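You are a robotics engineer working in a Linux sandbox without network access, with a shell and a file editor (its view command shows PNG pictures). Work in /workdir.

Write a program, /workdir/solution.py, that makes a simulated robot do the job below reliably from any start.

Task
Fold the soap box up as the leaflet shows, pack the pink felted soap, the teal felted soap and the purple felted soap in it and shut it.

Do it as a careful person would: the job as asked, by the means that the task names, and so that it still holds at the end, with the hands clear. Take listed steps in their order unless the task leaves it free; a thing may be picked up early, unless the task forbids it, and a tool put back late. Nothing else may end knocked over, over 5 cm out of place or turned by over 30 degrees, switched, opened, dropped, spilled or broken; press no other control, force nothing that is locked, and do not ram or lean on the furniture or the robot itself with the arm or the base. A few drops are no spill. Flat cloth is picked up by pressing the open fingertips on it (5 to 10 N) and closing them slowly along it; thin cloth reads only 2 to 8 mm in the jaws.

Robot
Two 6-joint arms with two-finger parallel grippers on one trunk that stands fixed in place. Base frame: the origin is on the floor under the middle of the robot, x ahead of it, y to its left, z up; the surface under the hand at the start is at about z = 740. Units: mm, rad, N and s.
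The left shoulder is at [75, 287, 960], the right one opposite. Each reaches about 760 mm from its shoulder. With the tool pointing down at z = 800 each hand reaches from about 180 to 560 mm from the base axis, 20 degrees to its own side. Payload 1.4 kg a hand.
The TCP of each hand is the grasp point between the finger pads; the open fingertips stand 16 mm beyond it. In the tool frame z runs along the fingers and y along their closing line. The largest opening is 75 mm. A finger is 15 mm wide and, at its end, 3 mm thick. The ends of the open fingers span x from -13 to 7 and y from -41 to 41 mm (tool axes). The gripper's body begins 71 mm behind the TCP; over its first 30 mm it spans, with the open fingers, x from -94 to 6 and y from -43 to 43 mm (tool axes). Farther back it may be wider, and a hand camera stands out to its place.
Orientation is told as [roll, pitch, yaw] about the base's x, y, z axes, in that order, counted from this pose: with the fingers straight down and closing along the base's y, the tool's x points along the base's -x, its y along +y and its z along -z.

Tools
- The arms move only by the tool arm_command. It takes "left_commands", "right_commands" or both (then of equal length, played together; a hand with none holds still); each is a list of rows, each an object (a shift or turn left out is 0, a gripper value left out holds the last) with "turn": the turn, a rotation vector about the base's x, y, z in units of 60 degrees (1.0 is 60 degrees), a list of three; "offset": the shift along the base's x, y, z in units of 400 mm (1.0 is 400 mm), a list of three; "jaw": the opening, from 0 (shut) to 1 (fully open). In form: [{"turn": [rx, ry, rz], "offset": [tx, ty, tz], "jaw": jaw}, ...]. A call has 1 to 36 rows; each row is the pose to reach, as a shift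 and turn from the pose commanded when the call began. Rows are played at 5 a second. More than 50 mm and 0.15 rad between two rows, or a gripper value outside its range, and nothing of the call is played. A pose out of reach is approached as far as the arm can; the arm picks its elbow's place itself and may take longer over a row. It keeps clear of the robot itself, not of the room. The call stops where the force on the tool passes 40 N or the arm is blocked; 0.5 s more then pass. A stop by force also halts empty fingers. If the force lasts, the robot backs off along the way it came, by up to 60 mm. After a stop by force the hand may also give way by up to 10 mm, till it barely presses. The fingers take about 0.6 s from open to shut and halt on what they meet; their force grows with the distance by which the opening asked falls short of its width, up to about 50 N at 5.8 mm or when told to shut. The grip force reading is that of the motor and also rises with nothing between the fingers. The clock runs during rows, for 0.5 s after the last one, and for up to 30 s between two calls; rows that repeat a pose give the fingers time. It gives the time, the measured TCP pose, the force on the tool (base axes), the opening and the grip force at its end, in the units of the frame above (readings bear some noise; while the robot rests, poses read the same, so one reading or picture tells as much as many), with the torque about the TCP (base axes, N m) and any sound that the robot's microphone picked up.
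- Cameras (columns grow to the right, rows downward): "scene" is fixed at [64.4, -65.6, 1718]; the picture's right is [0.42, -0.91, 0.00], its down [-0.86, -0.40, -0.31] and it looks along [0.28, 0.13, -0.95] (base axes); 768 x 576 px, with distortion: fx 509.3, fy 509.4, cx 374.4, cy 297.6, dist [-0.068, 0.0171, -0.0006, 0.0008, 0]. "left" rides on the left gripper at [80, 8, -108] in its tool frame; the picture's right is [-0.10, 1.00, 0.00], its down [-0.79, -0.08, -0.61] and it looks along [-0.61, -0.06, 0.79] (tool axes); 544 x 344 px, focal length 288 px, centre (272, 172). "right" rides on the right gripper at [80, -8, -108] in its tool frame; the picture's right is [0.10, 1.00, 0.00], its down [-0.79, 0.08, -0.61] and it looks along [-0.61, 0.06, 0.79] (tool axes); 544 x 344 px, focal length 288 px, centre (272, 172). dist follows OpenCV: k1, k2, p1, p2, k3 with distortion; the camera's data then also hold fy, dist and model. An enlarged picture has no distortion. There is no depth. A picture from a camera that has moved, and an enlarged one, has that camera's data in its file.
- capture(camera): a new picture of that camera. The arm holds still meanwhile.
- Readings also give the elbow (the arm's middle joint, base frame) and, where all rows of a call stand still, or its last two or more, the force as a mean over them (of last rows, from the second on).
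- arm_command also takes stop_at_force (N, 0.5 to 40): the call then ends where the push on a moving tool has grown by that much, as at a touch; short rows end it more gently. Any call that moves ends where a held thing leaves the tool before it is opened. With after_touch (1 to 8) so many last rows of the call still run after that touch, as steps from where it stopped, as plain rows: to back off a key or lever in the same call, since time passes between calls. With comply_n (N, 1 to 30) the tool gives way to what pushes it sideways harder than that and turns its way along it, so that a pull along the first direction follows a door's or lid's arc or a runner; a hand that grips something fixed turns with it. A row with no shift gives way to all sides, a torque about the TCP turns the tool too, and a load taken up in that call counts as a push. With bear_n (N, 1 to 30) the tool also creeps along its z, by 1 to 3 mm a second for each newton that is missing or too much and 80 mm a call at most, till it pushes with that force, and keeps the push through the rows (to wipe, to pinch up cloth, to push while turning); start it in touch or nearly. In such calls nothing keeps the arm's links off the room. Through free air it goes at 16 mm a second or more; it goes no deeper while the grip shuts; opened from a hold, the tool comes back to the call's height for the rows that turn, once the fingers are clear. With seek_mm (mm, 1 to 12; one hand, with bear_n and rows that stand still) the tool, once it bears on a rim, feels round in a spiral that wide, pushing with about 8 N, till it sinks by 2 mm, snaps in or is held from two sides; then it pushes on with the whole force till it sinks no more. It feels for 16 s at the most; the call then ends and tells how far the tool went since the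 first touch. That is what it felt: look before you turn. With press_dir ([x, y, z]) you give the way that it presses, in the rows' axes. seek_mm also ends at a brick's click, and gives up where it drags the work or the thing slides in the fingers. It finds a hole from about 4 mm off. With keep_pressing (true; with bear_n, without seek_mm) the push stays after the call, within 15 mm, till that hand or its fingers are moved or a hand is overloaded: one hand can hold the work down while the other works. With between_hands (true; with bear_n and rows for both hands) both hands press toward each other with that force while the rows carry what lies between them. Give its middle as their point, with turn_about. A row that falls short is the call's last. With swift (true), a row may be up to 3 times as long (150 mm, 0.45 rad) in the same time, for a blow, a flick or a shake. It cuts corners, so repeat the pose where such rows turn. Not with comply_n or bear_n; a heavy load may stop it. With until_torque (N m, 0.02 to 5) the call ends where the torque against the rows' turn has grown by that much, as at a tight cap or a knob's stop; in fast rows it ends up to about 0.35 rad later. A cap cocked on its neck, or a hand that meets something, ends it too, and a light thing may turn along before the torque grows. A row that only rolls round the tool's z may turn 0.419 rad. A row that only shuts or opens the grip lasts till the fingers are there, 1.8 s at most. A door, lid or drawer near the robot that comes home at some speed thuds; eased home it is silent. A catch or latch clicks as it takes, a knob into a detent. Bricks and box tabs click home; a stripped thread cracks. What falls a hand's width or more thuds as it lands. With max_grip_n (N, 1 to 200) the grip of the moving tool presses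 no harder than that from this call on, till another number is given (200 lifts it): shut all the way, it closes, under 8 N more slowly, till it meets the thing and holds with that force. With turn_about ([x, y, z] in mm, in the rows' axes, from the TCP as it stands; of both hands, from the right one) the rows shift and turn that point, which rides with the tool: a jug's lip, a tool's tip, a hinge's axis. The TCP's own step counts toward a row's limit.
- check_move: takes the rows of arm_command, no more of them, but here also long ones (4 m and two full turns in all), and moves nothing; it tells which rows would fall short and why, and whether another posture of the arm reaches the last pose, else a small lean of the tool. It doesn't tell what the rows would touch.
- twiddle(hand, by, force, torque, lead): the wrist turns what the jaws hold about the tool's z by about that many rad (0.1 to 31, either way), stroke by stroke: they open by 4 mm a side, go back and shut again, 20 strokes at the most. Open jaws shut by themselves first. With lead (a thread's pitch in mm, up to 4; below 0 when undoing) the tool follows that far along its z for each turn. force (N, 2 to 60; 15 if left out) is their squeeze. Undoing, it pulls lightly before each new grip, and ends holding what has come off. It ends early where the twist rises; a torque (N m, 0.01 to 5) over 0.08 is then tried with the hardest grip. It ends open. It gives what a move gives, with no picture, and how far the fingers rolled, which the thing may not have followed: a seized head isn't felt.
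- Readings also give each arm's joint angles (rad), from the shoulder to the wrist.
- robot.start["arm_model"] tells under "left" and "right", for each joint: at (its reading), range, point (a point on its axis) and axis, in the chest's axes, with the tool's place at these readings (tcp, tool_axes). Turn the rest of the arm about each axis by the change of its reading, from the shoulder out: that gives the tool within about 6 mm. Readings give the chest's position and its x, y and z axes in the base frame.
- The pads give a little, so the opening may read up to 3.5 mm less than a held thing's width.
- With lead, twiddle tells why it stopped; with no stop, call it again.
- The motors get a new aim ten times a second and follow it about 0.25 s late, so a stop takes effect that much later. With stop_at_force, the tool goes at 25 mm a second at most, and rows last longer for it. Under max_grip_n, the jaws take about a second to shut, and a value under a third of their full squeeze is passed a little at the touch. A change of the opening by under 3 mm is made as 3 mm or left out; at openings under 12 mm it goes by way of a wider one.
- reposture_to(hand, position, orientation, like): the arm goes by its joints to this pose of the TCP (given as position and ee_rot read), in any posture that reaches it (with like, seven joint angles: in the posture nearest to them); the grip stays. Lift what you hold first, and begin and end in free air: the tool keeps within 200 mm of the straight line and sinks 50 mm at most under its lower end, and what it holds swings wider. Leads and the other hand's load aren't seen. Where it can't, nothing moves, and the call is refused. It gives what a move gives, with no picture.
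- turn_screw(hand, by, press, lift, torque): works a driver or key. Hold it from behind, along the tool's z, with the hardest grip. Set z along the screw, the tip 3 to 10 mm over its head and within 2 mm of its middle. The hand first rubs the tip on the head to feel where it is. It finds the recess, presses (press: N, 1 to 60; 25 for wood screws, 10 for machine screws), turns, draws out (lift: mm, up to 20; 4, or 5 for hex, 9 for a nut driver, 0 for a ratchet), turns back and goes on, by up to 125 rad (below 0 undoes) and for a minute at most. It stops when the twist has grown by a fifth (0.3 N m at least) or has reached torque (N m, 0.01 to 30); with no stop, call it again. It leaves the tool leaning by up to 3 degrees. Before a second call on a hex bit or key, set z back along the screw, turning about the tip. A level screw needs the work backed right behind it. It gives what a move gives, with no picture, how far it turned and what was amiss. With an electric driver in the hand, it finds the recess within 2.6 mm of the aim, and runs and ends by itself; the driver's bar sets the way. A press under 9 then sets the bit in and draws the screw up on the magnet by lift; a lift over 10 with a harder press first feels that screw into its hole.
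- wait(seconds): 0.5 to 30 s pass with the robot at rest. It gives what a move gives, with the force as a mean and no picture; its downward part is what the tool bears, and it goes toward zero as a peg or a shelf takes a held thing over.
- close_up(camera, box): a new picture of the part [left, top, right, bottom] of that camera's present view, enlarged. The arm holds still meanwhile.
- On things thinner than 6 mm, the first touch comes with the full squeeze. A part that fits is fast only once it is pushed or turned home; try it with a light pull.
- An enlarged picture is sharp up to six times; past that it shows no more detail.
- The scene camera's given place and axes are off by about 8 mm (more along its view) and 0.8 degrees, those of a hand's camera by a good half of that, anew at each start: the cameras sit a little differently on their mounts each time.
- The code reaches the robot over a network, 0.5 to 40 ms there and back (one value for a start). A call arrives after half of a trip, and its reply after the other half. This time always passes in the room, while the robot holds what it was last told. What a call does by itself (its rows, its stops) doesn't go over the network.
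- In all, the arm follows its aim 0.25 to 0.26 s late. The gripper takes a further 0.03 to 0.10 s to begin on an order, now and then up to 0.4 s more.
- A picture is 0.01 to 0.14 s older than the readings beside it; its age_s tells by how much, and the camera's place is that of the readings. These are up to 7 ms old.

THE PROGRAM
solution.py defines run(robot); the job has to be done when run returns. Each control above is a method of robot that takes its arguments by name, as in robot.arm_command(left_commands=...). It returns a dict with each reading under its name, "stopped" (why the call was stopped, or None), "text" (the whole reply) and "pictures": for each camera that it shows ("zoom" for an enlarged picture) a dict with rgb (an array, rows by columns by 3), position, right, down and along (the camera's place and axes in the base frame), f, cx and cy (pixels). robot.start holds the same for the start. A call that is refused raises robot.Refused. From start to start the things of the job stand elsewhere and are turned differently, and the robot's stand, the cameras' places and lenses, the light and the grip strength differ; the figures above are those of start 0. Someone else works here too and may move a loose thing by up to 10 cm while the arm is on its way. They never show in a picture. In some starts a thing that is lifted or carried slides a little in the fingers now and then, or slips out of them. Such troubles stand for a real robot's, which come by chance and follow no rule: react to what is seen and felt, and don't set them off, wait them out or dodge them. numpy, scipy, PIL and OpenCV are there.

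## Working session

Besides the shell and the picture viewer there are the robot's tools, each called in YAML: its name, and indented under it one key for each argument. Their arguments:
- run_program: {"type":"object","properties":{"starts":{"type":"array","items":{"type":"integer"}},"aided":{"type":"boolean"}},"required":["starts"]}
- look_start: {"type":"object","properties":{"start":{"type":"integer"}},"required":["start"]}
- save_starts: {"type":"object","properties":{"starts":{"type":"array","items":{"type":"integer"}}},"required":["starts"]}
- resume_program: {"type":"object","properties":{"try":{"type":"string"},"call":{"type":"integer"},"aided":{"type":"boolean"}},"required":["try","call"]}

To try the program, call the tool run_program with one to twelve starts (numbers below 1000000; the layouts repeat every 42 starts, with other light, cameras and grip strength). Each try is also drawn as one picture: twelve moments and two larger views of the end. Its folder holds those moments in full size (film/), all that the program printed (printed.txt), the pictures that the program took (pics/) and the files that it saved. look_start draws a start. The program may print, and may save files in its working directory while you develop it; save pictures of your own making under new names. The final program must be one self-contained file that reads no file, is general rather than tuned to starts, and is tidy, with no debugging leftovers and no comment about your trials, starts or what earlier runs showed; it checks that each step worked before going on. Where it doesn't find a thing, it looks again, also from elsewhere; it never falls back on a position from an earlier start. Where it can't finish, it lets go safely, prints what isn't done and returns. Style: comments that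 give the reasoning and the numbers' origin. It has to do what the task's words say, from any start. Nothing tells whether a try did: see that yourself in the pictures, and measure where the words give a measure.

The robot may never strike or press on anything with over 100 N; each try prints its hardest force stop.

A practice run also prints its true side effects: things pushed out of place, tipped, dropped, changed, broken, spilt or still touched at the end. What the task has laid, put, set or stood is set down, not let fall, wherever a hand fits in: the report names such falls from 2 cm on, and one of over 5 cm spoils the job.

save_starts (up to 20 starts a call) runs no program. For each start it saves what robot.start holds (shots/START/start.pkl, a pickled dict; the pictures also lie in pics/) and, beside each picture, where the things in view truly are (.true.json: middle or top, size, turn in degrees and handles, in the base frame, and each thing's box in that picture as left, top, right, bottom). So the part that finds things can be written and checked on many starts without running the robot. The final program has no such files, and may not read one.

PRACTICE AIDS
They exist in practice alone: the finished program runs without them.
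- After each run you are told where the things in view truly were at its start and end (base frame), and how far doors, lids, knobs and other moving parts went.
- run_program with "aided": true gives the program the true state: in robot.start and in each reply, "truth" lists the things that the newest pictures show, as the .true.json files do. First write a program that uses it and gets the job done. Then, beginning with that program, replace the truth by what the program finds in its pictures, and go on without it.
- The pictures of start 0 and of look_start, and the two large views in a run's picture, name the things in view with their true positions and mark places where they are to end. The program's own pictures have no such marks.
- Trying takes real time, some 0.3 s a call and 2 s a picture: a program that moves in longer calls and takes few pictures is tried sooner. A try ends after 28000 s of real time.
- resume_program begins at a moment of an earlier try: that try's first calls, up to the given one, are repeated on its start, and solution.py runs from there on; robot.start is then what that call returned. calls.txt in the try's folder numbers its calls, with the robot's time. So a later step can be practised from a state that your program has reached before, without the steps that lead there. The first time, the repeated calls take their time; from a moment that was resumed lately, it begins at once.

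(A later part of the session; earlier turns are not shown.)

```bash
cd /workdir && cat g1.py g2.py f2.py
```

```text
import sys,time;sys.path.insert(0,'/workdir')
from dev import *
def choose(rig,name,alongs,keys,leans=(0,20,-20)):
    box=rig.belief.box;ob=np.vstack([rig.fixtures,card_spheres(box,[n for n in NAMES if name not in lineage(n)])]);best=(-1e9,)
    for h,al,fl,le in itertools.product(HANDS,alongs,(1,-1),leans):
        c=Hinge(name,al,fl,le);e=ease(h,keys(c,box)+[c.pose(box,30,110,-3,75)],ob)[0]
        sc=min(e,20)-abs(le)/4-abs(al-alongs[0])/15+e/100+(fl>0)
        if sc>best[0]: best=(sc,h,c,e)
    log('choose',name,best[1],best[2].origin,best[2].flip,best[2].lean,best[3]);return best[1:3]
def hover(rig,h,c,rng={},tag=''):
    rig.travel(h,c.pose(rig.belief.box,30,110,-3,75));rig.grip(h,75,rows=1) if rig.opening(h)<70 else 0;see(rig,['scene',h],rng,tag)
def leave(rig,h,c,w):
    rig.grip(h,w,rows=3);p=rig.pose(h);rig.move(h,p,speed=15);rig.move(h,p.shifted(-p.R[:,2]*30+EZ*25))
def prise(rig,h,c,F=16,L=2,r=35):
    B=rig.belief.box;e=c.width*cos(B.angles[c.name]);w=e+17
    rig.move(h,c.pose(B,10,9,-3,w),speed=10,jaw=w,max_grip_n=200);rig.settle(h)
    rig.move(h,c.pose(B,10,1.5,-3,w,0,.15),c.pose(B,10,1.5,-3,w,4,.15),speed=4)
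    w=e+5;rig.grip(h,w,rows=2);log(' near',tips(rig,h,c));rig.move(h,c.pose(B,4,1.5,-3,w,4,.15),c.pose(B,4,1.5,-3,w,F,.15,L),speed=5);log(' pressed',tips(rig,h,c))
    w=e-1;rig.grip(h,w,rows=3);log(' clamp',w,tips(rig,h,c))
    ok=rig.move(h,c.pose(B,2,1.5,r,w+3,F,0,L),rate=2,speed=8);log(' rolled',tips(rig,h,c))
    if ok: rig.robot.wait(seconds=3);rig.move(h,c.pose(B,2,1.5,r-15,w+3,F/3),c.pose(B,2,3,r-15,w+3),rate=5)
    leave(rig,h,c,w+14)
def pinch(rig,h,c,r=32):
    B=rig.belief.box;w=c.width*cos(B.angles[c.name])+18
    rig.move(h,c.pose(B,10,9,-5,w),speed=10,jaw=w,max_grip_n=200);rig.settle(h)
    rig.move(h,c.pose(B,9,3,-5,w,2),speed=4)
    rig.grip(h,0,rows=5);log(' pinch',tips(rig,h,c))
    ok=rig.opening(h)<8;z=np.clip(tips(rig,h,c)[1],4,40)
    arc=lambda t,f:c.pose(B,z*sin(t)+1.4*cos(t),z*cos(t),t,2.5,f)
    if ok: ok=rig.move(h,*[arc(t,2.5) for t in np.linspace(0,r,4)],speed=8);log(' over',tips(rig,h,c));rig.robot.wait(seconds=4)
    if ok: rig.move(h,arc(r/2,2),arc(0,1),rate=6)
    leave(rig,h,c,56)
def squeeze(rig,h,c,goal,r=32,F=16,L=4):
    B=rig.belief.box;a0=B.angles[c.name];W=c.width;X=min(W+8,65-W*cos(a0));log(' X',X)
    rig.move(h,c.pose(B,X,W+15,4,75),speed=15,jaw=75,max_grip_n=200);rig.move(h,c.pose(B,X,9,4,75),speed=10);rig.settle(h)
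    rig.move(h,c.pose(B,X,1.5,4,75),c.pose(B,X,1.5,4,75,4),c.pose(B,X,1.5,4,75,F),speed=4);log(' pressed',tips(rig,h,c))
    ok=rig.move(h,c.pose(B,X,1.5,r,75,F,0,L),rate=3);log(' rolled',tips(rig,h,c))
    g=180-goal;w=75
    for k in range(5):
        s0,z0,s,z=tips(rig,h,c)[:4];th=180-np.degrees(np.arctan2(z-z0+1.35,s)-1.35/np.hypot(s,z));log('  at',w,th,tips(rig,h,c))
        if not ok or th>goal-2: break
        end=max(min(s0*sin(g)/sin(g+r)-2,w-3.1),w-25)
        if end<10: break
        ws=np.linspace(w,end,int((w-end)/3.05)+1);w=end
        ok=rig.follow(h,[c.pose(B,X,1.5,r,x+2,F,0,L) for x in np.r_[ws[1:],end,end]],np.r_[ws[0],ws[1:],end])
    if ok:
        rig.robot.wait(seconds=7);truth(rig,'',h)
        ws=np.linspace(w,75,9)[1:];rig.follow(h,[c.pose(B,X,1.5,r,w,F/2) for w in ws],ws);rig.move(h,c.pose(B,X,3,15,75))
    leave(rig,h,c,75)
def fold(rig,name,alongs,goal=87):
    last=None;extra=0
    for k in range(10):
        a0=rig.belief.box.angles[name]
        if a0>goal-4: return
        if a0<25: op,keys=prise,lambda c,b:[c.pose(b,10,1,-3,64,16,.15,2),c.pose(b,2,1,35,50,16,0,2)]
        elif a0<55: op,keys=pinch,lambda c,b:[c.pose(b,10,2,-3,64,10),c.pose(b,3,6,30,0)]
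        else: op,keys=lambda *a:squeeze(*a,148),lambda c,b:[c.pose(b,48,2,4,75,14),c.pose(b,48,2,32,75,14)]
        h,c=choose(rig,name,alongs,keys)
        if (h,c.flip,c.lean,*c.origin)!=last: rig.travel(OTHER[h],PARKED[OTHER[h]]);hover(rig,h,c)
        last=(h,c.flip,c.lean,*c.origin)
        op(rig,h,c);hover(rig,h,c,{name:(0,120)},'after')
def ear(rig,name,lo,hi):
    goal=(lo+hi)/2/.6;angs=lambda a,b:np.linspace(a,b,int(abs(b-a)/5)+2)
    for k in range(4):
        box=rig.belief.box;a0=box.angles[name]
        if a0>lo: return
        ob=np.vstack([rig.fixtures,card_spheres(box)]);best=(-1e9,)
        for h,fl,le in itertools.product(HANDS,(1,-1),(10,15,20,25)):
            c=Corner(name,fl,le,62);ps=[c.pose(box,a,1.5,16)[0] for a in(-12,60,goal)]+[c.pose(box,-12,110)[0]]
            good=(ps[1].R[:,0]@box.R@c.way(150))>0
            e=ease(h,ps,ob)[0];sc=min(e,12)+20*good-abs(le-15)/4+e/100
            if sc>best[0]: best=(sc,h,c,e,good)
        _,h,c,e,good=best;log('choose',name,h,c.flip,c.lean,e,good,'top', c.pose(box,60)[0].R[:,2]@box.R@c.way(150))
        rig.travel(OTHER[h],PARKED[OTHER[h]]);s=a0-14
        rig.travel(h,c.pose(box,s,110)[0]);rig.grip(h,75,rows=1);see(rig,['scene',h]);B=rig.belief.box
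        P,w=c.pose(B,s,55);rig.move(h,P,speed=20,jaw=w);rig.move(h,c.pose(B,s,9)[0]);rig.settle(h)
        rig.move(h,c.pose(B,s)[0],c.pose(B,s,1.5,4)[0],c.pose(B,s,1.5,16)[0],speed=4)
        def go(a,b,F):
            ps,ws=zip(*[c.pose(B,x,1.5,F) for x in angs(a,b)]);ok=rig.follow(h,ps+ps[-1:],ws[:1]+ws);P,w=c.pose(B,b,1.5,F);p=rig.pose(h,P.at)
            log('  swept',b,(p.x-P.x)@B.R,np.degrees(rotvec(p.R@P.R.T)),w,rig.opening(h));return ok
        ok=go(s,60,16);truth(rig,'',h);ok=ok and go(60,goal,16)
        if ok: rig.robot.wait(seconds=7);truth(rig,'',h);ok=go(goal,.6*goal-15,12)
        p=rig.pose(h);rig.move(h,p,p.shifted(-p.R[:,2]*65),speed=15);rig.grip(h,75,rows=1)
        rig.travel(h,c.pose(B,60,120)[0]);see(rig,['scene',h],{name:(0,120)},'after');goal+=10
def tip_pose(c,box,s,z,roll,w,k,fs=0,fz=0):
    "fingertip k (-1 inner, 1 outer) at s inward, z up"
    R=box.R@turn(c.axis,roll)@turn(c.out,c.lean)@aim(-EZ,c.out*c.flip)
    return Pose(box.world(c.origin-c.out*s+EZ*z),R,vec(-7*np.sign(round(R[2,0],1)),k*c.flip*w/2,TIP),EZ*fz-box.R@c.out*fs)
def pressers(box,spots,tilts,aways):
    for spot,tilt,away,az in itertools.product(spots,tilts,aways,range(0,360,30)):
        R=box.R@aim(-EZ*cos(tilt)-vec(cos(away),sin(away),0)*sin(tilt),vec(cos(az),sin(az),0))
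        yield Pose(box.world([*spot,1.5]),R,vec(-7*np.sign(round(R[2,0],1)),0,TIP),-EZ*18)
def team(rig,h,options,holds):
    "options: list of (thing, poses, opening)"
    box=rig.belief.box;card=card_spheres(box);ob=np.vstack([rig.fixtures,card]);g=OTHER[h];H=[];W=[]
    for P in holds:
        e,s=ease(g,[P,P.shifted(EZ*50)],ob,0)
        if e>0: H.append((min(e,gap(s,card)+3),P,s))
    for o,ps,w in options:
        e,s=ease(h,ps,rig.fixtures,w)
        if e>0: W.append((e,o,s))
    H.sort(key=lambda x:-x[0]);best=max(((min(a[0],b[0],gap(a[2],b[2])-10,12)-abs(a[1].lean)/5+b[0]/100,a[1],b[1]) for a in W for b in H[:60]),key=lambda x:x[0])
    log('team',len(W),len(H),best[0],best[1].flip,best[1].lean,best[1].origin,box.local(best[2].x),best[2].R[:,2]@box.R,best[2].R[:,0]@box.R);return best[1:]
def hold(rig,g,P):
    rig.travel(g,P.shifted(EZ*50));rig.grip(g,0,rows=1);rig.move(g,P.shifted(EZ*8));rig.settle(g)
    rig.move(g,P.pushing((0,0,0)),P.pushing(-EZ*4),P,speed=5);rig.holder=g
def unhold(rig,g):
    rig.holder=None;p=rig.pose(g);rig.move(g,p,p.shifted(EZ*25-p.R[:,2]*40),speed=15)
def where(rig,h,c,k):
    x=rig.belief.box.local(rig.pose(h,(0,k*c.flip*rig.opening(h)/2,TIP)).x)-c.origin;return vec(-x@c.out,x[2],rig.opening(h))
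def dirn(a): return vec(-cos(a),sin(a))
import sys;sys.path.insert(0,'/workdir')
from g1 import *
def chain_pose(c,B,back,lid,roll,ell,f=0):
    x=vec(0,1.35)+47*dirn(back)+163.5*dirn(back+lid)+ell*dirn(90+roll)
    return tip_pose(c,B,*x,roll,0,0,*(dirn(back+lid+90)*f))
def lid_path(c,B,ell,n=30):
    return [chain_pose(c,B,b,l,r,ell,np.interp(b,[0,20],[0,1.2])) for b,l,r in np.linspace((0,0,0),(90,22,15),n)]
def back_up(rig):
    box=rig.belief.box;opts=[]
    for fl,le in itertools.product((1,-1),(0,15,-15)):
        c=Hinge('back',0,fl,le);opts.append((c,lid_path(c,box,10,6)+[chain_pose(c,box,0,0,45,10)],30))
    c,P=team(rig,'left',opts,pressers(box,[(0,-15),(-30,-15),(30,-15)],(20,30),(240,270,300)));h='left'
    cf=Hinge('flap',0,c.flip,c.lean)
    hover(rig,h,cf);B=rig.belief.box
    hold(rig,'right',Pose(B.world(box.local(P.x)),B.R@box.R.T@P.R,P.at,P.force))
    w=cf.width*cos(B.angles['flap'])+18
    rig.move(h,cf.pose(B,10,9,-5,w),speed=10,jaw=w,max_grip_n=200);rig.settle(h)
    rig.move(h,cf.pose(B,9,3,-5,w,2),speed=4);rig.grip(h,0,rows=5);log(' pinch',tips(rig,h,cf));truth(rig,'',h)
    ell=np.clip(tips(rig,h,cf)[1]-1,0,30);ps=lid_path(c,B,ell)
    ok=rig.move(h,*ps[:15],speed=20);truth(rig);ok=ok and rig.move(h,*ps[15:],speed=20);log(' top',where(rig,h,c,0));rig.robot.wait(seconds=3);truth(rig);keep(rig,'up')
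    ok=ok and rig.move(h,*[p.pushing(-p.force*.3) for p in ps[::-1]],speed=20);truth(rig,'down',h)
    arc=lambda t,f:cf.pose(B,ell*sin(t)+1.4*cos(t),1+ell*cos(t),t,2.5,f)
    ok=ok and rig.move(h,*[arc(t,2.5) for t in np.linspace(0,40,5)],speed=8);rig.robot.wait(seconds=4);truth(rig,'rolled',h)
    if ok: rig.move(h,arc(20,2),arc(0,1),rate=6)
    leave(rig,h,cf,60);unhold(rig,'right');rig.travel('right',PARKED['right']);hover(rig,h,cf,tag='laid')
class Twist:
    lean=0
    def __init__(s,name,flip,r=40,depth=14):
        par,pt,ax,ol=PANELS[name];ol=np.array(ol);s.name,s.flip,s.parent=name,flip,par
        s.out=np.cross(EZ,vec(*ax,0));s.up=abs(vec(*ax,0))*np.sign(ol.mean(0)@np.abs(ax))
        line=vec(*pt,0)+s.out*r+s.up*np.arange(0,340,.5)[:,None]
        s.origin=line[inside(ol,line[:,:2])][-1]-s.up*depth+EZ*CARD/2
    def pose(s,box,a,lift=0,extra={}):
        R,t=box.changed({s.name:a}|extra).placed()[s.name]
        return Pose(R@(s.origin+s.up*lift)+t,R@aim(-s.up,EZ*s.flip))
def twist(rig,name,top,h='left',holds=None):
    box=rig.belief.box;a0=box.angles[name];g=OTHER[h]
    opts=[(c,[c.pose(box,a) for a in np.linspace(a0,top,6)]+[c.pose(box,a0,60)],30) for c in (Twist(name,1),Twist(name,-1))]
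    if rig.holder is None: c,P=team(rig,h,opts,holds)
    else:
        ob=rig.obstacles(h,['base']);es=[ease(h,o[1],ob,30)[0] for o in opts];c=opts[int(np.argmax(es))][0];log('ease',es)
    rig.travel(h,c.pose(box,a0,90));rig.grip(h,75,rows=1);see(rig,['scene',h]);B=rig.belief.box
    if rig.holder is None: hold(rig,g,Pose(B.world(box.local(P.x)),B.R@box.R.T@P.R,P.at,P.force))
    a0=B.angles[name]
    rig.move(h,c.pose(B,a0,35),speed=20,jaw=36,max_grip_n=200);rig.move(h,c.pose(B,a0));rig.settle(h,1.5)
    rig.grip(h,0,rows=4);log(' pinch',rig.opening(h));truth(rig,'',h)
    arc=lambda a,b:[c.pose(B,x) for x in np.linspace(a,b,int(abs(b-a)/6)+2)[1:]]
    ok=rig.follow(h,arc(a0,top));P=rig.goal[h];p=rig.pose(h);log(' turned',ok,(p.x-P.x)@B.R,np.degrees(rotvec(p.R@P.R.T))@B.R,rig.opening(h));rig.robot.wait(seconds=6);truth(rig,'',h)
    if ok: ok=rig.follow(h,arc(top,.63*top-6))
    rig.grip(h,24);p=rig.pose(h);rig.move(h,p,p.shifted(-p.R[:,2]*70),speed=20,jaw=50);truth(rig,'done',h);unhold(rig,g);rig.travel(g,PARKED[g])
def flatten(rig,h,c,goal,r=32,F=16,L=3):
    B=rig.belief.box;a0=B.angles[c.name];W=c.width;X=min(W+8,65-W*cos(a0));log(' X',X)
    rig.move(h,c.pose(B,X,W+15,4,75),speed=15,jaw=75,max_grip_n=200);rig.move(h,c.pose(B,X,9,4,75),speed=10);rig.settle(h)
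    rig.move(h,c.pose(B,X,1.5,4,75),c.pose(B,X,1.5,4,75,4),c.pose(B,X,1.5,4,75,F),speed=4);log(' pressed',tips(rig,h,c))
    ok=rig.move(h,c.pose(B,X,1.5,r,75,F,0,L),rate=3);log(' rolled',tips(rig,h,c))
    w=X*sin(42)/sin(42+r)-2;ws=np.linspace(75,w,int((75-w)/3.05)+1)
    ok=ok and rig.follow(h,[c.pose(B,X,1.5,r,x+2,F,np.interp(x,[w,60],[.3,0]),L) for x in np.r_[ws[1:],w,w]],np.r_[ws,w]);log(' closed',tips(rig,h,c));truth(rig,'',h)
    rho=np.hypot(X-w*cos(r),w*sin(r));e=np.degrees(np.arcsin(rho*sin(180-goal)/w))
    if ok: ok=rig.move(h,c.pose(B,rho*cos(180-goal)+w*cos(e),1.5,e,w,F+2,.65),rate=2);log(' flat',tips(rig,h,c))
    if ok:
        rig.robot.wait(seconds=8);truth(rig,'',h);rig.move(h,c.pose(B,X+3,1.5,r,w,F,.3),rate=3)
        ws=np.linspace(w,75,9)[1:];rig.follow(h,[c.pose(B,X+3,1.5,r,w,F/2) for w in ws],ws);rig.move(h,c.pose(B,X+3,3,15,75))
    leave(rig,h,c,75)

def crease(rig,name,alongs,r=45):
    last=None
    for k in range(6):
        a0=rig.belief.box.angles[name]
        if a0>60: return
        if a0<22: op,keys=prise,lambda c,b:[c.pose(b,10,1,-3,54,16,.15,2),c.pose(b,2,1,35,40,16,0,2)]
        else: op,keys=lambda *a:pinch(*a,r),lambda c,b:[c.pose(b,10,2,-3,54,10),c.pose(b,8,8,r,0)]
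        h,c=choose(rig,name,alongs,keys,(0,20,-20,35,-35))
        if (h,c.flip,c.lean,*c.origin)!=last: rig.travel(OTHER[h],PARKED[OTHER[h]]);hover(rig,h,c)
        last=(h,c.flip,c.lean,*c.origin)
        op(rig,h,c);hover(rig,h,c,{name:(0,120)},'after')
def flat(rig,name,alongs,goal):
    h,c=choose(rig,name,alongs,lambda c,b:[c.pose(b,45,2,4,75,14),c.pose(b,45,2,32,75,14)],(0,20,-20,35,-35))
    hover(rig,h,c);flatten(rig,h,c,goal);hover(rig,h,c,{name:(0,120)},'flat')
import sys;sys.path.insert(0,'/workdir')
from f1 import *
def tip_pose(c,box,s,z,roll,w,k,fs=0,fz=0):
    "fingertip k (-1 inner, 1 outer) at s inward, z up"
    R=box.R@turn(c.axis,roll)@turn(c.out,c.lean)@aim(-EZ,c.out*c.flip)
    return Pose(box.world(c.origin-c.out*s+EZ*z),R,vec(-7*np.sign(round(R[2,0],1)),k*c.flip*w/2,TIP),EZ*fz-box.R@c.out*fs)
def pressers(box,spots,tilts,aways):
    for spot,tilt,away,az in itertools.product(spots,tilts,aways,range(0,360,30)):
        R=box.R@aim(-EZ*cos(tilt)-vec(cos(away),sin(away),0)*sin(tilt),vec(cos(az),sin(az),0))
        yield Pose(box.world([*spot,1.5]),R,vec(-7*np.sign(round(R[2,0],1)),0,TIP),-EZ*18)
def team(rig,h,options,holds):
    "options: list of (thing, poses, opening)"
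    box=rig.belief.box;card=card_spheres(box);ob=np.vstack([rig.fixtures,card]);g=OTHER[h];H=[];W=[]
    for P in holds:
        e,s=ease(g,[P,P.shifted(EZ*50)],ob,0)
        if e>0: H.append((min(e,gap(s,card)+3),P,s))
    for o,ps,w in options:
        e,s=ease(h,ps,rig.fixtures,w)
        if e>0: W.append((e,o,s))
    H.sort(key=lambda x:-x[0]);best=max(((min(a[0],b[0],gap(a[2],b[2])-10,12)-abs(a[1].lean)/5+b[0]/100,a[1],b[1]) for a in W for b in H[:60]),key=lambda x:x[0])
    log('team',len(W),len(H),best[0],best[1].flip,best[1].lean,best[1].origin,box.local(best[2].x),best[2].R[:,2]@box.R,best[2].R[:,0]@box.R);return best[1:]
def hold(rig,g,P):
    rig.travel(g,P.shifted(EZ*50));rig.grip(g,0,rows=1);rig.move(g,P.shifted(EZ*8));rig.settle(g)
    rig.move(g,P.pushing((0,0,0)),P.pushing(-EZ*4),P,speed=5);rig.holder=g
def unhold(rig,g):
    rig.holder=None;p=rig.pose(g);rig.move(g,p,p.shifted(EZ*25-p.R[:,2]*40),speed=15)
def lift_path(c,B,R,N=5,end=100):
    ps=[]
    for f in np.arange(0,end+.1,2.5):
        over=np.interp(f,[0,30,90],[1.5,1.5,22]);rad=np.interp(f,[0,35,60],[N,N,0]);tan=np.interp(f,[0,10],[0,230/R])
        ps.append(tip_pose(c,B,-R*cos(f)-1.35*sin(f),1.35+R*sin(f)-over,-8,50,1,rad*cos(f)+tan*sin(f),-rad*sin(f)+tan*cos(f)))
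    return ps
def where(rig,h,c,k):
    x=rig.belief.box.local(rig.pose(h,(0,k*c.flip*rig.opening(h)/2,TIP)).x)-c.origin;return vec(-x@c.out,x[2],rig.opening(h))
def lift(rig,h,c,R):
    B=rig.belief.box;T=lambda s,z,*f:tip_pose(c,B,s,z,-8,50,1,*f)
    rig.move(h,T(-R-9,30),jaw=50,speed=20);rig.move(h,T(-R-9,7));rig.settle(h)
    rig.move(h,T(-R-9,0),T(-R-9,0,0,-2),T(-R,0,2,-2),T(-R,0,6,-1),speed=3);log(' at edge',where(rig,h,c,1))
    ps=lift_path(c,B,R);ok=rig.follow(h,ps[:13]);log(' 30',where(rig,h,c,1));truth(rig,'','scene')
    ok=ok and rig.follow(h,ps[13:]);log(' up',where(rig,h,c,1));rig.robot.wait(seconds=4);truth(rig,'','scene')
    if ok: rig.move(h,ps[-8].pushing((0,0,0)),ps[20].pushing((0,0,0)))
    p=rig.pose(h);rig.move(h,p.shifted(EZ*50),speed=20)
def roll_path(c,B,r0=55):
    keys=np.array([(-88,30,r0,46,0,0),(-25,31,r0,46,0,0),(-1.4,32,r0,46,5,-3),(-1.4,32,45,44,6,-3),(-1.4,32,30,41,6,-3.5),(-1.4,32,15,38,6,-4),(-1.4,32,0,34,6,-4),(-1.4,26,0,26,6,-4),(-1.4,21,0,17,6,-3),(-1.4,20,0,10,5,-2)],float)
    ps,ws,marks=[],[],[]
    for a,b,n in zip(keys,keys[1:],(8,6,4,5,5,5,4,3,3)):
        for s,z,r,w,fs,fz in np.linspace(a,b,n+1)[1:]: ps.append(tip_pose(c,B,s,z,-r,w,1,fs,fz));ws.append(w)
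        marks.append(len(ps))
    return ps,ws,marks
def roll(rig,h,c,FM=19):
    B=rig.belief.box;ps,ws,marks=roll_path(c,B);P=ps[0];g=OTHER[h];H=rig.goal[g]
    def rehold():
        if rig.holder is None: rig.move(g,H);rig.holder=g
    rig.travel(h,P.shifted(EZ*15-P.R[:,2]*15));rig.move(h,P,jaw=ws[0]);rig.settle(h,2)
    ok=rig.follow(h,ps[:marks[1]],ws[:marks[1]]);fz=-3;truth(rig,'',h)
    for z,r,w in ((30,45,45),(30,30,42),(30,15,39),(29,5,35),(25,0,28),(21,0,20),(20,0,13),(20,0,10)):
        for k in range(3):
            rehold();P=tip_pose(c,B,-1.4,z,-r,w,1,6 if w>15 else 3,fz);ok=rig.move(h,P,jaw=w,rate=3,speed=6)
            f=rig.push(h,P.at)@B.R;o=where(rig,h,c,1);fz=np.clip(f[2],-FM,-3) if ok else fz
            if ok and (o[1]<z+7 or P.force[2]<=-FM): break
        log(' roll',z,r,w,o,f,rig.reading[h+'_gripper_force']);truth(rig,'',h)
    keep(rig,'clamped')
    rig.grip(h,7,rows=5);log(' shut',where(rig,h,c,1),rig.reading[h+'_gripper_force']);truth(rig,'',h)
    p=rig.pose(h);rig.move(h,p);rig.grip(h,30);rig.move(h,p.shifted(-p.R[:,2]*60-B.R[:,1]*10),speed=20)
def dirn(a): return vec(-cos(a),sin(a))
def carry_path(c,B,ell,f1=85,phi=90,n=20):
    ps=[]
    for f,P in np.linspace((0,90),(f1,phi),n):
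        x=vec(0,1.35)+47*dirn(f)+7*dirn((f+P)/2)+ell*dirn(P)
        ps.append(tip_pose(c,B,*x,P-90,0,0,*(dirn(f+90)*np.interp(f,[0,30],[0,3]))))
    return ps
def raise_end(rig,h,c,goal=25):
    for k in range(5):
        hover(rig,h,c,{c.name:(0,70)} if k else {},'pr')
        if rig.belief.box.angles[c.name]+rig.belief.box.angles['inner']*(c.name=='top')>goal: return
        prise(rig,h,c)
def front(rig,stage=0):
    box=rig.belief.box;opts=[]
    for fl,le in itertools.product((1,-1),(0,15,25)):
        c=Hinge('front',0,fl,le);opts.append((c,carry_path(c,box,5)[::4]+roll_path(c,box)[0][::6],50))
    c,P=team(rig,'right',opts,pressers(box,[(0,35),(-30,35),(30,35)],(30,45),(60,90,120)));h='right'
    ci=Hinge('top',0,c.flip,c.lean);ci.width=51.5
    if stage<1:
        g,cp=choose(rig,'top',(0,),lambda c,b:[c.pose(b,10,1,-3,64,16,.15,2),c.pose(b,2,1,35,50,16,0,2)]);rig.travel(OTHER[g],PARKED[OTHER[g]]);cp.width=51.5;raise_end(rig,g,cp);keep(rig,'prised')
    if stage<2:
        rig.travel('left',PARKED['left']);hover(rig,h,ci);B=rig.belief.box
        hold(rig,'left',Pose(B.world(box.local(P.x)),B.R@box.R.T@P.R,P.at,P.force))
        w=ci.width*cos(B.angles['inner']+B.angles['top'])+18
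        rig.move(h,ci.pose(B,10,9,-5,w),speed=10,jaw=w,max_grip_n=200);rig.settle(h)
        rig.move(h,ci.pose(B,9,3,-5,w,2),speed=4);rig.grip(h,0,rows=5);log(' pinch',tips(rig,h,ci));truth(rig,'',h)
        ell=np.clip(tips(rig,h,ci)[1]-8,0,35);ps=carry_path(c,B,ell)
        ok=rig.move(h,*ps[:10]);truth(rig,'',h);ok=ok and rig.move(h,*ps[10:]);log(' top',where(rig,h,c,0));rig.robot.wait(seconds=5);truth(rig,'',h)
        if ok: rig.move(h,*ps[-1:10:-1],ps[11].pushing((0,0,0)))
        rig.grip(h,30);p=rig.pose(h);rig.move(h,p,p.shifted(-p.R[:,2]*60),speed=15)
        see(rig,['scene','right'],tag='lifted');keep(rig,'lifted')
    c.lean=max(c.lean,24);roll(rig,'right',c);unhold(rig,'left');see(rig,['scene','right'],tag='rolled');keep(rig,'rolled')
```

```bash
cd /workdir && cat g3.py g4.py; ls src_old; ls runs | tail -40 | tr '\n' ' '
```

```text
import sys;sys.path.insert(0,'/workdir')
from g2 import *
SEATS=[(0,-33,0),(34,36,90),(-34,36,90)]
def soap_pose(xy,yaw,z,fl,le,ro=0):
    return Pose([*xy,z],turn(EZ,yaw)@turn(EX,ro)@turn(EY,le)@aim(-EZ,EY*fl),(0,0,10))
def plan_pack(rig,xy,yaw,seat,h='right'):
    B=rig.belief.box;ob=np.vstack([rig.fixtures,card_spheres(B)]);best=(-1e9,)
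    for fl,le,ro in itertools.product((1,-1),(0,15,-15,30,-30,40,-40),(0,8,-8)):
        P=soap_pose(xy,yaw,755,fl,le,ro);e=ease(h,[P,P.shifted(EZ*50)],ob,62)[0]
        if e<0: continue
        for t,ro2 in itertools.product((0,180),(0,8,-8)):
            Q=soap_pose(B.world([*seat[:2],0])[:2],B.yaw+seat[2]+t,754.5,fl,le,ro2);f=ease(h,[Q,Q.shifted(EZ*60)],ob,56)[0]
            sc=min(e,f,12)-abs(le)/6-abs(ro)/2-abs(ro2)/2
            if sc>best[0]: best=(sc,P,Q,(fl,le,ro,t,ro2,e,f))
    log('plan',best[0],best[-1]);return best
def pack1(rig,name,seat,h='right'):
    T=rig.robot.T[name+' felted soap'];best=plan_pack(rig,np.array(T['centre'][:2])+[5,0],T['yaw'],seat)
    if best[0]<-10: return False
    _,P,Q,_=best
    rig.travel(h,P.shifted(EZ*60));rig.move(h,P.shifted(EZ*20),jaw=66);rig.settle(h,1.5);rig.move(h,P);rig.grip(h,0,20,rows=6);log('grip',rig.opening(h),rig.reading[h+'_gripper_force'])
    rig.move(h,P.shifted(EZ*70));rig.travel(h,Q.shifted(EZ*75));rig.move(h,Q.shifted(EZ*8));rig.settle(h,1.5);rig.move(h,Q);rig.grip(h,57);rig.move(h,Q.shifted(EZ*70));rig.overview()
    log(name,rig.belief.box.local(rig.robot.T[name+' felted soap']['centre']));return True
def pull(rig,name,by,h='right',F=6):
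    T=rig.robot.T[name+' felted soap'];x=vec(*T['centre'][:2],767)+[5,0,0];d=turn(EZ,T['yaw'])@EY;d*=np.sign(d@(x-shoulder(h)));best=(-1e9,)
    for tilt,fl in itertools.product((20,30,40,50),(1,-1)):
        R=aim(d*sin(tilt)-EZ*cos(tilt),np.cross(EZ,d)*fl);P=Pose(x+EZ,R,(-7*np.sign(R[2,0]),0,TIP),-EZ*F)
        e=ease(h,[P,P.shifted(EZ*30),P.shifted(-d*by,P.force)],rig.fixtures,30)[0]
        if min(e,10)-tilt/10>best[0]: best=(min(e,10)-tilt/10,P,tilt)
    P=best[1];log('pull',best[0],best[2]);rig.travel(h,P.shifted(EZ*30));rig.move(h,P.shifted(EZ*6),jaw=30,max_grip_n=200);rig.settle(h,1.5)
    rig.move(h,P.pushing((0,0,0)),P,speed=4);log(rig.pose(h).x);f=-EZ*F-d*F*.4
    rig.move(h,P.shifted(-d*10,f),P.shifted(-d*by,f),speed=8);log(rig.pose(h).x);p=rig.pose(h);rig.move(h,p,p.shifted(EZ*40));rig.travel(h,PARKED[h]);rig.robot.capture(camera='scene');log(rig.robot.T[name+' felted soap']['centre'],rig.robot.T.get('soap tray'))
def raise_path(c,B,ell,flap,end=55,n=16,to=103):
    return [chain_pose(c,B,a,a/8,a*9/8+np.interp(a,[0,20],[flap,to+3])-90,ell,np.interp(a,[0,20],[0,.8])) for a in np.linspace(0,end,n)]
def push_pose(c,B,al,f=0,deep=0):
    b=min(al,90);x=vec(0,1.35)+47*dirn(b)+140*dirn(al)+(2.5-deep)*dirn(al-90)
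    c.lean=np.interp(al,[30,90,180],[-42,-28,-8])
    return tip_pose(c,B,*x,-np.interp(al,[30,90,180],[58,40,10]),0,0,*(dirn(al+90)*f))
def reraise(rig,to=103):
    box=rig.belief.box;opts=[];h='left';a0=box.angles['flap']
    for fl,le in itertools.product((1,-1),(0,15,-15)):
        c=Hinge('back',0,fl,le);opts.append((c,raise_path(c,box,14,a0,n=5),30))
    c,P=team(rig,'left',opts,[p.shifted(EZ*23,p.force*.6) for p in pressers(box,[(-15,-30),(15,-30)],(25,35),(240,270,300))])
    cf=Hinge('flap',0,c.flip,c.lean);hover(rig,h,cf);B=rig.belief.box
    hold(rig,'right',Pose(B.world(box.local(P.x)),B.R@box.R.T@P.R,P.at,P.force))
    ps=raise_path(c,B,14,a0,to=to);p=ps[0]
    rig.move(h,p.shifted(-p.R[:,2]*45),jaw=36,max_grip_n=200);rig.move(h,p);rig.settle(h,1.5);rig.grip(h,0,rows=4);log(' pinch',rig.opening(h));truth(rig,'',h)
    rig.move(h,*ps,speed=20);rig.robot.wait(seconds=3);truth(rig,'raised');rig.move(h,ps[-5].pushing((0,0,0)),speed=20)
    rig.grip(h,40);p=rig.pose(h);rig.move(h,p,p.shifted(-p.R[:,2]*50),speed=20);truth(rig,'let go')
def shut(rig):
    h='left';B=rig.belief.box;a0=B.angles['back']+B.angles['lid'];best=(-1e9,)
    for fl,le in itertools.product((1,-1),(0,)):
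        c=Hinge('back',0,fl,le);e=ease(h,[push_pose(c,B,a,1.5) for a in np.linspace(a0-10,180,10)],rig.fixtures,0)[0]
        if min(e,15)-abs(le)/4>best[0]: best=(min(e,15)-abs(le)/4,c)
    c=best[1];log('shut',best[0],c.flip,c.lean,a0);a0=max(a0-8,1)+8;P=push_pose(c,B,a0-8)
    rig.grip(h,0);rig.travel(h,P.shifted(-P.R[:,2]*30));rig.move(h,P,jaw=0,max_grip_n=200)
    go=lambda a,b,f=1.2:rig.move(h,*[push_pose(c,B,x,f) for x in np.linspace(a,b,int(abs(b-a)/5)+2)[1:]],speed=15)
    go(a0-8,90);truth(rig,'90');go(90,115);truth(rig,'115');keep(rig,'115')
    for a,b in((115,135),(135,155),(155,165),(165,172),(172,180)):
        ok=go(a,b);t=truth(rig,b)
        if not ok or t['lid']<b-90-25: log('jam');return
    for F in(5,10,18):
        rig.move(h,push_pose(c,B,180,F),speed=4);truth(rig,F)
    keep(rig,'pressed');p=rig.pose(h);rig.move(h,p,p.shifted(EZ*60),speed=10);rig.travel(h,PARKED[h]);truth(rig,'end')
def wing_pose(B,name,fl,al,gam,wing=88,lift=0,f=0):
    b=min(al*.88,90);R,t=B.changed({'back':b,'lid':al-b,name:wing}).placed()[name];o=EX*np.sign(PANELS[name][1][0]);z=-o*cos(gam)-EY*sin(gam)
    return Pose(R@(o*(82+17)+EY*248+EZ*CARD/2-z*lift)+t,R@aim(z,EZ*fl),force=B.R@vec(0,-sin(al),cos(al))*f)
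def wing_path(B,name,fl,g0,g1,end=125,n=25):
    a0=B.angles['back']+B.angles['lid']
    return [wing_pose(B,name,fl,a,g,f=np.interp(a-a0,[0,20],[0,1.2])) for a,g in np.linspace((a0,g0),(end,g1),n)]
def by_wing(rig,name,fl,g0,g1,end):
    h='left';B=rig.belief.box;ps=wing_path(B,name,fl,g0,g1,end);a0=B.angles['back']+B.angles['lid'];log('ease',ease(h,ps,rig.obstacles(h,['base']),20)[0])
    W=lambda lift:wing_pose(B,name,fl,a0,g0,B.angles[name],lift)
    rig.travel(h,W(50));rig.move(h,W(30),jaw=36,max_grip_n=200);rig.move(h,W(0));rig.settle(h,1.5);rig.grip(h,0,20,rows=6);log(' pinch',rig.opening(h));truth(rig,'',h)
    rig.move(h,*ps[:13],speed=20);truth(rig,'half');rig.move(h,*ps[13:],speed=20);rig.robot.wait(seconds=7);truth(rig,'raised')
    rig.move(h,*[p.pushing(0*p.force) for p in ps[-2:-11:-1]],speed=20);truth(rig,'back')
    rig.grip(h,30);p=rig.pose(h);rig.move(h,p,p.shifted(-p.R[:,2]*60),speed=20);truth(rig,'let go')
import sys;sys.path.insert(0,'/workdir')
from g3 import *
def reraise2(rig,low=55,to=74):
    box=rig.belief.box;opts=[];h='left';a0=box.angles['flap']
    for fl,le in itertools.product((1,-1),(0,15,-15)):
        c=Hinge('back',0,fl,le);opts.append((c,raise_path(c,box,14,a0,n=5),30))
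    c,P=team(rig,'left',opts,[p.shifted(EZ*23,p.force*.6) for p in pressers(box,[(-15,-30),(15,-30)],(25,35),(240,270,300))])
    cf=Hinge('flap',0,c.flip,c.lean);hover(rig,h,cf);B=rig.belief.box
    hold(rig,'right',Pose(B.world(box.local(P.x)),B.R@box.R.T@P.R,P.at,P.force))
    ps=raise_path(c,B,14,a0,to=55,end=65)+raise_path(c,B,14,a0,to=low-3,end=65)[-1:];p=ps[0]
    rig.move(h,p.shifted(-p.R[:,2]*45),jaw=36,max_grip_n=200);rig.move(h,p);rig.settle(h,1.5);rig.grip(h,0,rows=4);log(' pinch',rig.opening(h));truth(rig,'',h)
    rig.move(h,*ps,speed=20);rig.robot.wait(seconds=7);truth(rig,'raised');ps=raise_path(c,B,14,a0,to=to,end=65);rig.move(h,ps[-1]);truth(rig);rig.move(h,ps[-6].pushing((0,0,0)),speed=20)
    rig.grip(h,40);p=rig.pose(h);rig.move(h,p,p.shifted(-p.R[:,2]*50),speed=20);truth(rig,'let go')
def lever(c,B,al,f=0):
    b=min(al,90);d=np.interp(al,[125,160],[140,65]);x=vec(0,1.35)+47*dirn(b)+d*dirn(al)+2.5*dirn(al-90)
    c.lean=np.interp(al,[30,90,160],[-42,-28,-15])
    return tip_pose(c,B,*x,-np.interp(al,[30,90,160],[58,40,45]),0,0,*(dirn(al+90)*f*140/d))
def on_lid(c,B,lid,v,w,roll=-10,fs=0,fz=0,up=0):
    return tip_pose(c,B,v+86.5,49.7+(86.5-v)*np.tan(np.radians(90-lid))+up,roll,w,-1,fs,fz)
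def stop_pose(c,B,v,z,f=0):
    return tip_pose(c,B,86.5-v,z,-20,0,0,0,-f)
def both(rig,c):
    return [where(rig,'right',c,k)[:2]-[86.5,0] for k in(-1,1)],rig.opening('right')
def plan_tuck(rig):
    B=rig.belief.box;best=(-1e9,);cl=Hinge('back',0,1,0);L=arm_spheres('left',lever(cl,B,160).joints('left'),0)
    cl.lean=-10;L2=arm_spheres('left',stop_pose(cl,B,92,1).joints('left'),0)
    for fl,le in itertools.product((1,-1),(0,12,-12,24,-24)):
        c=Hinge('front',0,fl,le);ps=[on_lid(c,B,70,-21,75,up=40),on_lid(c,B,70,-21,75),on_lid(c,B,81,-21,54,fs=5),on_lid(c,B,90,-35,75,0,fz=-8)]
        e,s=ease('right',ps,rig.fixtures,70)
        if e>-100:
            g=min(gap(s,L),gap(s,L2));log(fl,le,e,g);sc=min(e,g,15)-abs(le)/4
            if sc>best[0]: best=(sc,c)
    log('tuck',best[0],best[1].flip,best[1].lean);return best[1]
def bring(rig):
    h='left';B=rig.belief.box;a0=B.angles['back']+B.angles['lid'];c=Hinge('back',0,1,0)
    a0=max(a0-8,1)+8;P=lever(c,B,a0-8)
    rig.grip(h,0);rig.travel(h,P.shifted(-P.R[:,2]*30));rig.move(h,P,jaw=0,max_grip_n=200)
    go=lambda a,b,f=1.2:rig.move(h,*[lever(c,B,x,f) for x in np.linspace(a,b,int(abs(b-a)/5)+2)[1:]],speed=15)
    go(a0-8,125);truth(rig,'125');go(125,160);truth(rig,'160');see(rig,['scene']);keep(rig,'brought')
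def tuck(rig):
    h='right';B=rig.belief.box;c=plan_tuck(rig);cl=Hinge('back',0,1,-10)
    rig.grip(h,75);rig.travel(h,on_lid(c,B,70,-26,75,up=50));see(rig,['scene',h]);B=rig.belief.box
    rig.move(h,on_lid(c,B,70,-26,75,fz=-1));rig.settle(h,2);log(both(rig,c));truth(rig,'A on',h)
    p=rig.pose('left');rig.move('left',p,p.shifted(EZ*20+B.R[:,1]*10),stop_pose(cl,B,105,75),stop_pose(cl,B,100,10),speed=15);rig.settle('left')
    rig.move('left',stop_pose(cl,B,92,1.5),stop_pose(cl,B,92,1.5,4),stop_pose(cl,B,92,1.5,12),speed=4);log('stop',B.local(rig.pose('left').x),both(rig,c));truth(rig,'stop',h);keep(rig,'ready');return
    fs=0
    for lid,w in((70,62),(70,54),(74,53),(78,53),(81,53)):
        for k in range(4):
            rig.move(h,on_lid(c,B,lid,-21,w,fs=fs,fz=-1.3),jaw=w,speed=5);A,Bt=both(rig,c)[0];log(lid,w,fs,A,Bt)
            err=-21-A[0]
            if abs(err)<2.5: break
            fs=np.clip(fs+err/9,0,8)
        truth(rig,'',h)
    keep(rig,'tucked')
    rig.move(h,on_lid(c,B,82,-25,75,-3,fz=-2),jaw=75,speed=5);log(both(rig,c));truth(rig,'',h)
    for F in(3,8):
        rig.move(h,on_lid(c,B,90,-30,75,0,fz=-F),speed=4);log(both(rig,c));truth(rig,F,h)
    rig.robot.wait(seconds=8);keep(rig,'home');rig.move(h,on_lid(c,B,90,-30,75,0),on_lid(c,B,90,-30,75,0,up=25),speed=2);truth(rig,'off',h)
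    unhold(rig,'left');rig.travel(h,PARKED[h]);rig.travel('left',PARKED['left']);truth(rig,'end');rig.robot.wait(seconds=30);truth(rig,'later')
def tuck2(rig):
    h='right';B=rig.belief.box;c=Hinge('front',0,1,0)
    for lid,w,fs in((72,60,.3),(72,46,.8),(77,45,.8),(80,45,.8)):
        rig.move(h,on_lid(c,B,lid,-21,w,-15,fs=fs,fz=-1.3),jaw=w,speed=5);log(lid,w,fs,both(rig,c));truth(rig,'',h)
    keep(rig,'tucked')
    rig.move(h,on_lid(c,B,83,-25,75,-3,fz=-2),jaw=75,speed=5);log(both(rig,c));truth(rig,'',h)
    for F in(3,8):
        rig.move(h,on_lid(c,B,90,-30,75,0,fz=-F),speed=4);log(both(rig,c));truth(rig,F,h)
    rig.robot.wait(seconds=8);keep(rig,'home');rig.move(h,on_lid(c,B,90,-30,75,0),on_lid(c,B,90,-30,75,0,up=25),speed=2);truth(rig,'off',h)
    unhold(rig,'left');rig.travel(h,PARKED[h]);rig.travel('left',PARKED['left']);truth(rig,'end');rig.robot.wait(seconds=30);truth(rig,'later')
def at_flap(c,B,lid,gap_,roll=-15):
    "outer tip gap_ before the flap's crease and 24 below it; inner tip on the lid"
    e=90-lid;s=173-163.5*cos(e)-gap_;z=48.35+163.5*sin(e)-24
    w=(49.7+(173-s)*np.tan(np.radians(e))-z)/(sin(-roll)+cos(roll)*np.tan(np.radians(e)))
    return tip_pose(c,B,s,z,roll,w,1),w
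def tuck3(rig):
    h='right';B=rig.belief.box;c=Hinge('front',0,1,0)
    rig.move(h,on_lid(c,B,67,-28,75,-12),speed=5);rig.settle(h,2);log(both(rig,c));truth(rig,'',h)
    for lid,g in((67,12),(67,0),(72,0),(76,0),(80,0)):
        P,w=at_flap(c,B,lid,g);rig.move(h,P.pushing(B.R[:,1]*.3),jaw=w,speed=5);log(lid,w,B.local(P.x),both(rig,c));truth(rig,'',h)
    keep(rig,'tucked')
    rig.move(h,on_lid(c,B,82,-25,75,-3,fz=-.5),jaw=75,speed=5);log(both(rig,c));truth(rig,'',h)
    for F in(2,6):
        rig.move(h,on_lid(c,B,90,-30,75,0,fz=-F),speed=4);log(both(rig,c));truth(rig,F,h)
    rig.robot.wait(seconds=8);keep(rig,'home');rig.move(h,on_lid(c,B,90,-30,75,0),on_lid(c,B,90,-30,75,0,up=25),speed=2);truth(rig,'off',h)
    unhold(rig,'left');rig.travel(h,PARKED[h]);rig.travel('left',PARKED['left']);truth(rig,'end');rig.robot.wait(seconds=30);truth(rig,'later')
def tuck4(rig):
    h='right';B=rig.belief.box;c=Hinge('front',0,1,0)
    rig.move(h,on_lid(c,B,67,-25,75,-25),speed=5);rig.settle(h,2);log(both(rig,c));truth(rig,'',h);fs=.5
    for lid in(67,74,79,84):
        for k in range(4):
            rig.move(h,on_lid(c,B,lid,-25,46,-25,fs,-.3),jaw=46,speed=5);A,Bt=both(rig,c)[0];log(lid,fs,A,Bt)
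            err=-66.7-Bt[0]
            if abs(err)<2 or lid>80: break
            fs=np.clip(fs+err/7,0,3)
        truth(rig,'',h)
    keep(rig,'tucked')
    rig.move(h,on_lid(c,B,84,-27,50,-10,fz=-.3),on_lid(c,B,84,-27,50,2,fz=-.3),jaw=52,speed=5);log(both(rig,c));truth(rig,'',h);rig.grip(h,75)
    for F in(2,6):
        rig.move(h,on_lid(c,B,90,-30,75,2,fz=-F),speed=4);log(both(rig,c));truth(rig,F,h)
    rig.robot.wait(seconds=8);keep(rig,'home');rig.move(h,on_lid(c,B,90,-30,75,0),on_lid(c,B,90,-30,75,0,up=25),speed=2);truth(rig,'off',h)
    unhold(rig,'left');rig.travel(h,PARKED[h]);rig.travel('left',PARKED['left']);truth(rig,'end');rig.robot.wait(seconds=30);truth(rig,'later')
a_geom.py
b_see.py
c_move.py
d_fold.py
038_start25 039_start18 039_start19 039_start25 040_start18 040_start25 041_start18 041_start25 042_start25 043_start25 044_start25 045_start25 046_start25 047_start25 048_start25 049_start25 050_start25 051_start25 052_start25 053_start25 054_start25 055_start25 056_start25 057_start25 058_start25 059_start25 060_start25 061_start25 062_start25 063_start25 064_start25 065_start25 066_start25 067_start25 068_start25 069_start25 070_start25 071_start25 072_start25 073_start25 
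```

```bash
cd /workdir && ls runs/073_start25 | head -30; cat solution.py; cat runs/073_start25/log.txt | cut -c1-200; echo; ls runs/053_start25 | head -20; cat runs/053_start25/log.txt | cut -c1-220
```

```text
calls.txt
film
film.png
home.pkl
log.txt
pics
printed.txt
solution.py
import sys;sys.path.insert(0,'/workdir')
from g4 import *
def run(robot):
    rig=restore(robot,'072_start25/tucked');h='right';B=rig.belief.box;c=Hinge('front',0,1,0)
    rig.move(h,on_lid(c,B,86,-27,46,-20,fz=-.5),on_lid(c,B,86,-29,46,-8,fz=-.5),speed=5);log(both(rig,c));truth(rig,'',h)
    rig.move(h,on_lid(c,B,86,-30,75,-2,fz=-.5),jaw=75,speed=3);log(both(rig,c));truth(rig,'',h)
    for F in(2,6):
        rig.move(h,on_lid(c,B,90,-30,75,-1,fz=-F),speed=4);log(both(rig,c));truth(rig,F,h)
    rig.robot.wait(seconds=8);keep(rig,'home');rig.move(h,on_lid(c,B,90,-30,75,-1),on_lid(c,B,90,-30,75,-1,up=35),speed=2);truth(rig,'off',h)
    unhold(rig,'left');rig.travel(h,PARKED[h]);rig.travel('left',PARKED['left']);truth(rig,'end');rig.robot.wait(seconds=30);truth(rig,'later')
([array([-11.6,  85.5]), array([-57.2,  75.5])], 46.6)
947  (388 189 -12) front=89.4 top=88.4 inner=90.7 back=85.4 lid=76.6 flap=123.0 far=89.1 FW=89.7 near=89.1 NW=90.6
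([array([-20. ,  65.6]), array([-94.8,  60. ])], 75.0)
949  (388 189 -12) back=89.2 lid=83.3 flap=93.8
([array([-27.3,  50.2]), array([-102.2,   47.9])], 75.0)
951 2 (388 189 -12) back=90.5 lid=89.8 flap=90.5
([array([-28.,  46.]), array([-103. ,   44.3])], 75.0)
953 6 (388 189 -12) lid=91.9 flap=88.4
KEEP home call 954
957 off (388 189 -12) 
962 end (388 189 -12) FBE=89.7 NFE=89.6 NBE=89.7
964 later (388 189 -12) 

calls.txt
film
film.png
log.txt
pics
pressed.pkl
printed.txt
solution.py
2 True [ 65.2 -83.7  52.6] [ 0.1  0.6 -1.5] [-0.8  6.9 10.7]
382  (393 192 -9) front=90.5 top=57.3 inner=119.9 far=87.9 FBE=-3.4 near=87.9 NFE=89.9 NBE=74.4
20 True [ 65.7 -83.8  52.5] [  0.1   0.7 -19.5] [-1.6  6.3 10.7]
384  (393 192 -9) top=69.5 inner=108.6
KEEP pressed call 384
7 [-1.5  6.1  9.2] 21.6
386  (393 192 -9) top=77.1 inner=103.2 far=88.7 near=88.7
4 [-0.9  7.2  8.7] 34.1
388  (393 192 -9) front=89.7 top=78.2 inner=102.2
26 True [ 65.4 -83.6  52.8] [  0.2   0.6 -25.6] [-0.9  7.2  8.7]
390  (393 192 -9) 
32 True [ 62.5 -83.8  49.3] [  0.2   1.1 -30.6] [-1.2  6.9  8.7]
392  (393 192 -9) 
  TEXT 393 ['heard: click, click']
[-3.2  6.5 11.2] 0.1
394  (393 192 -9) top=92.7 inner=87.9 far=89.5 near=89.5
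397 off (393 192 -9) 
400 free (394 193 -9) top=91.5
401  (394 193 -9) 
```

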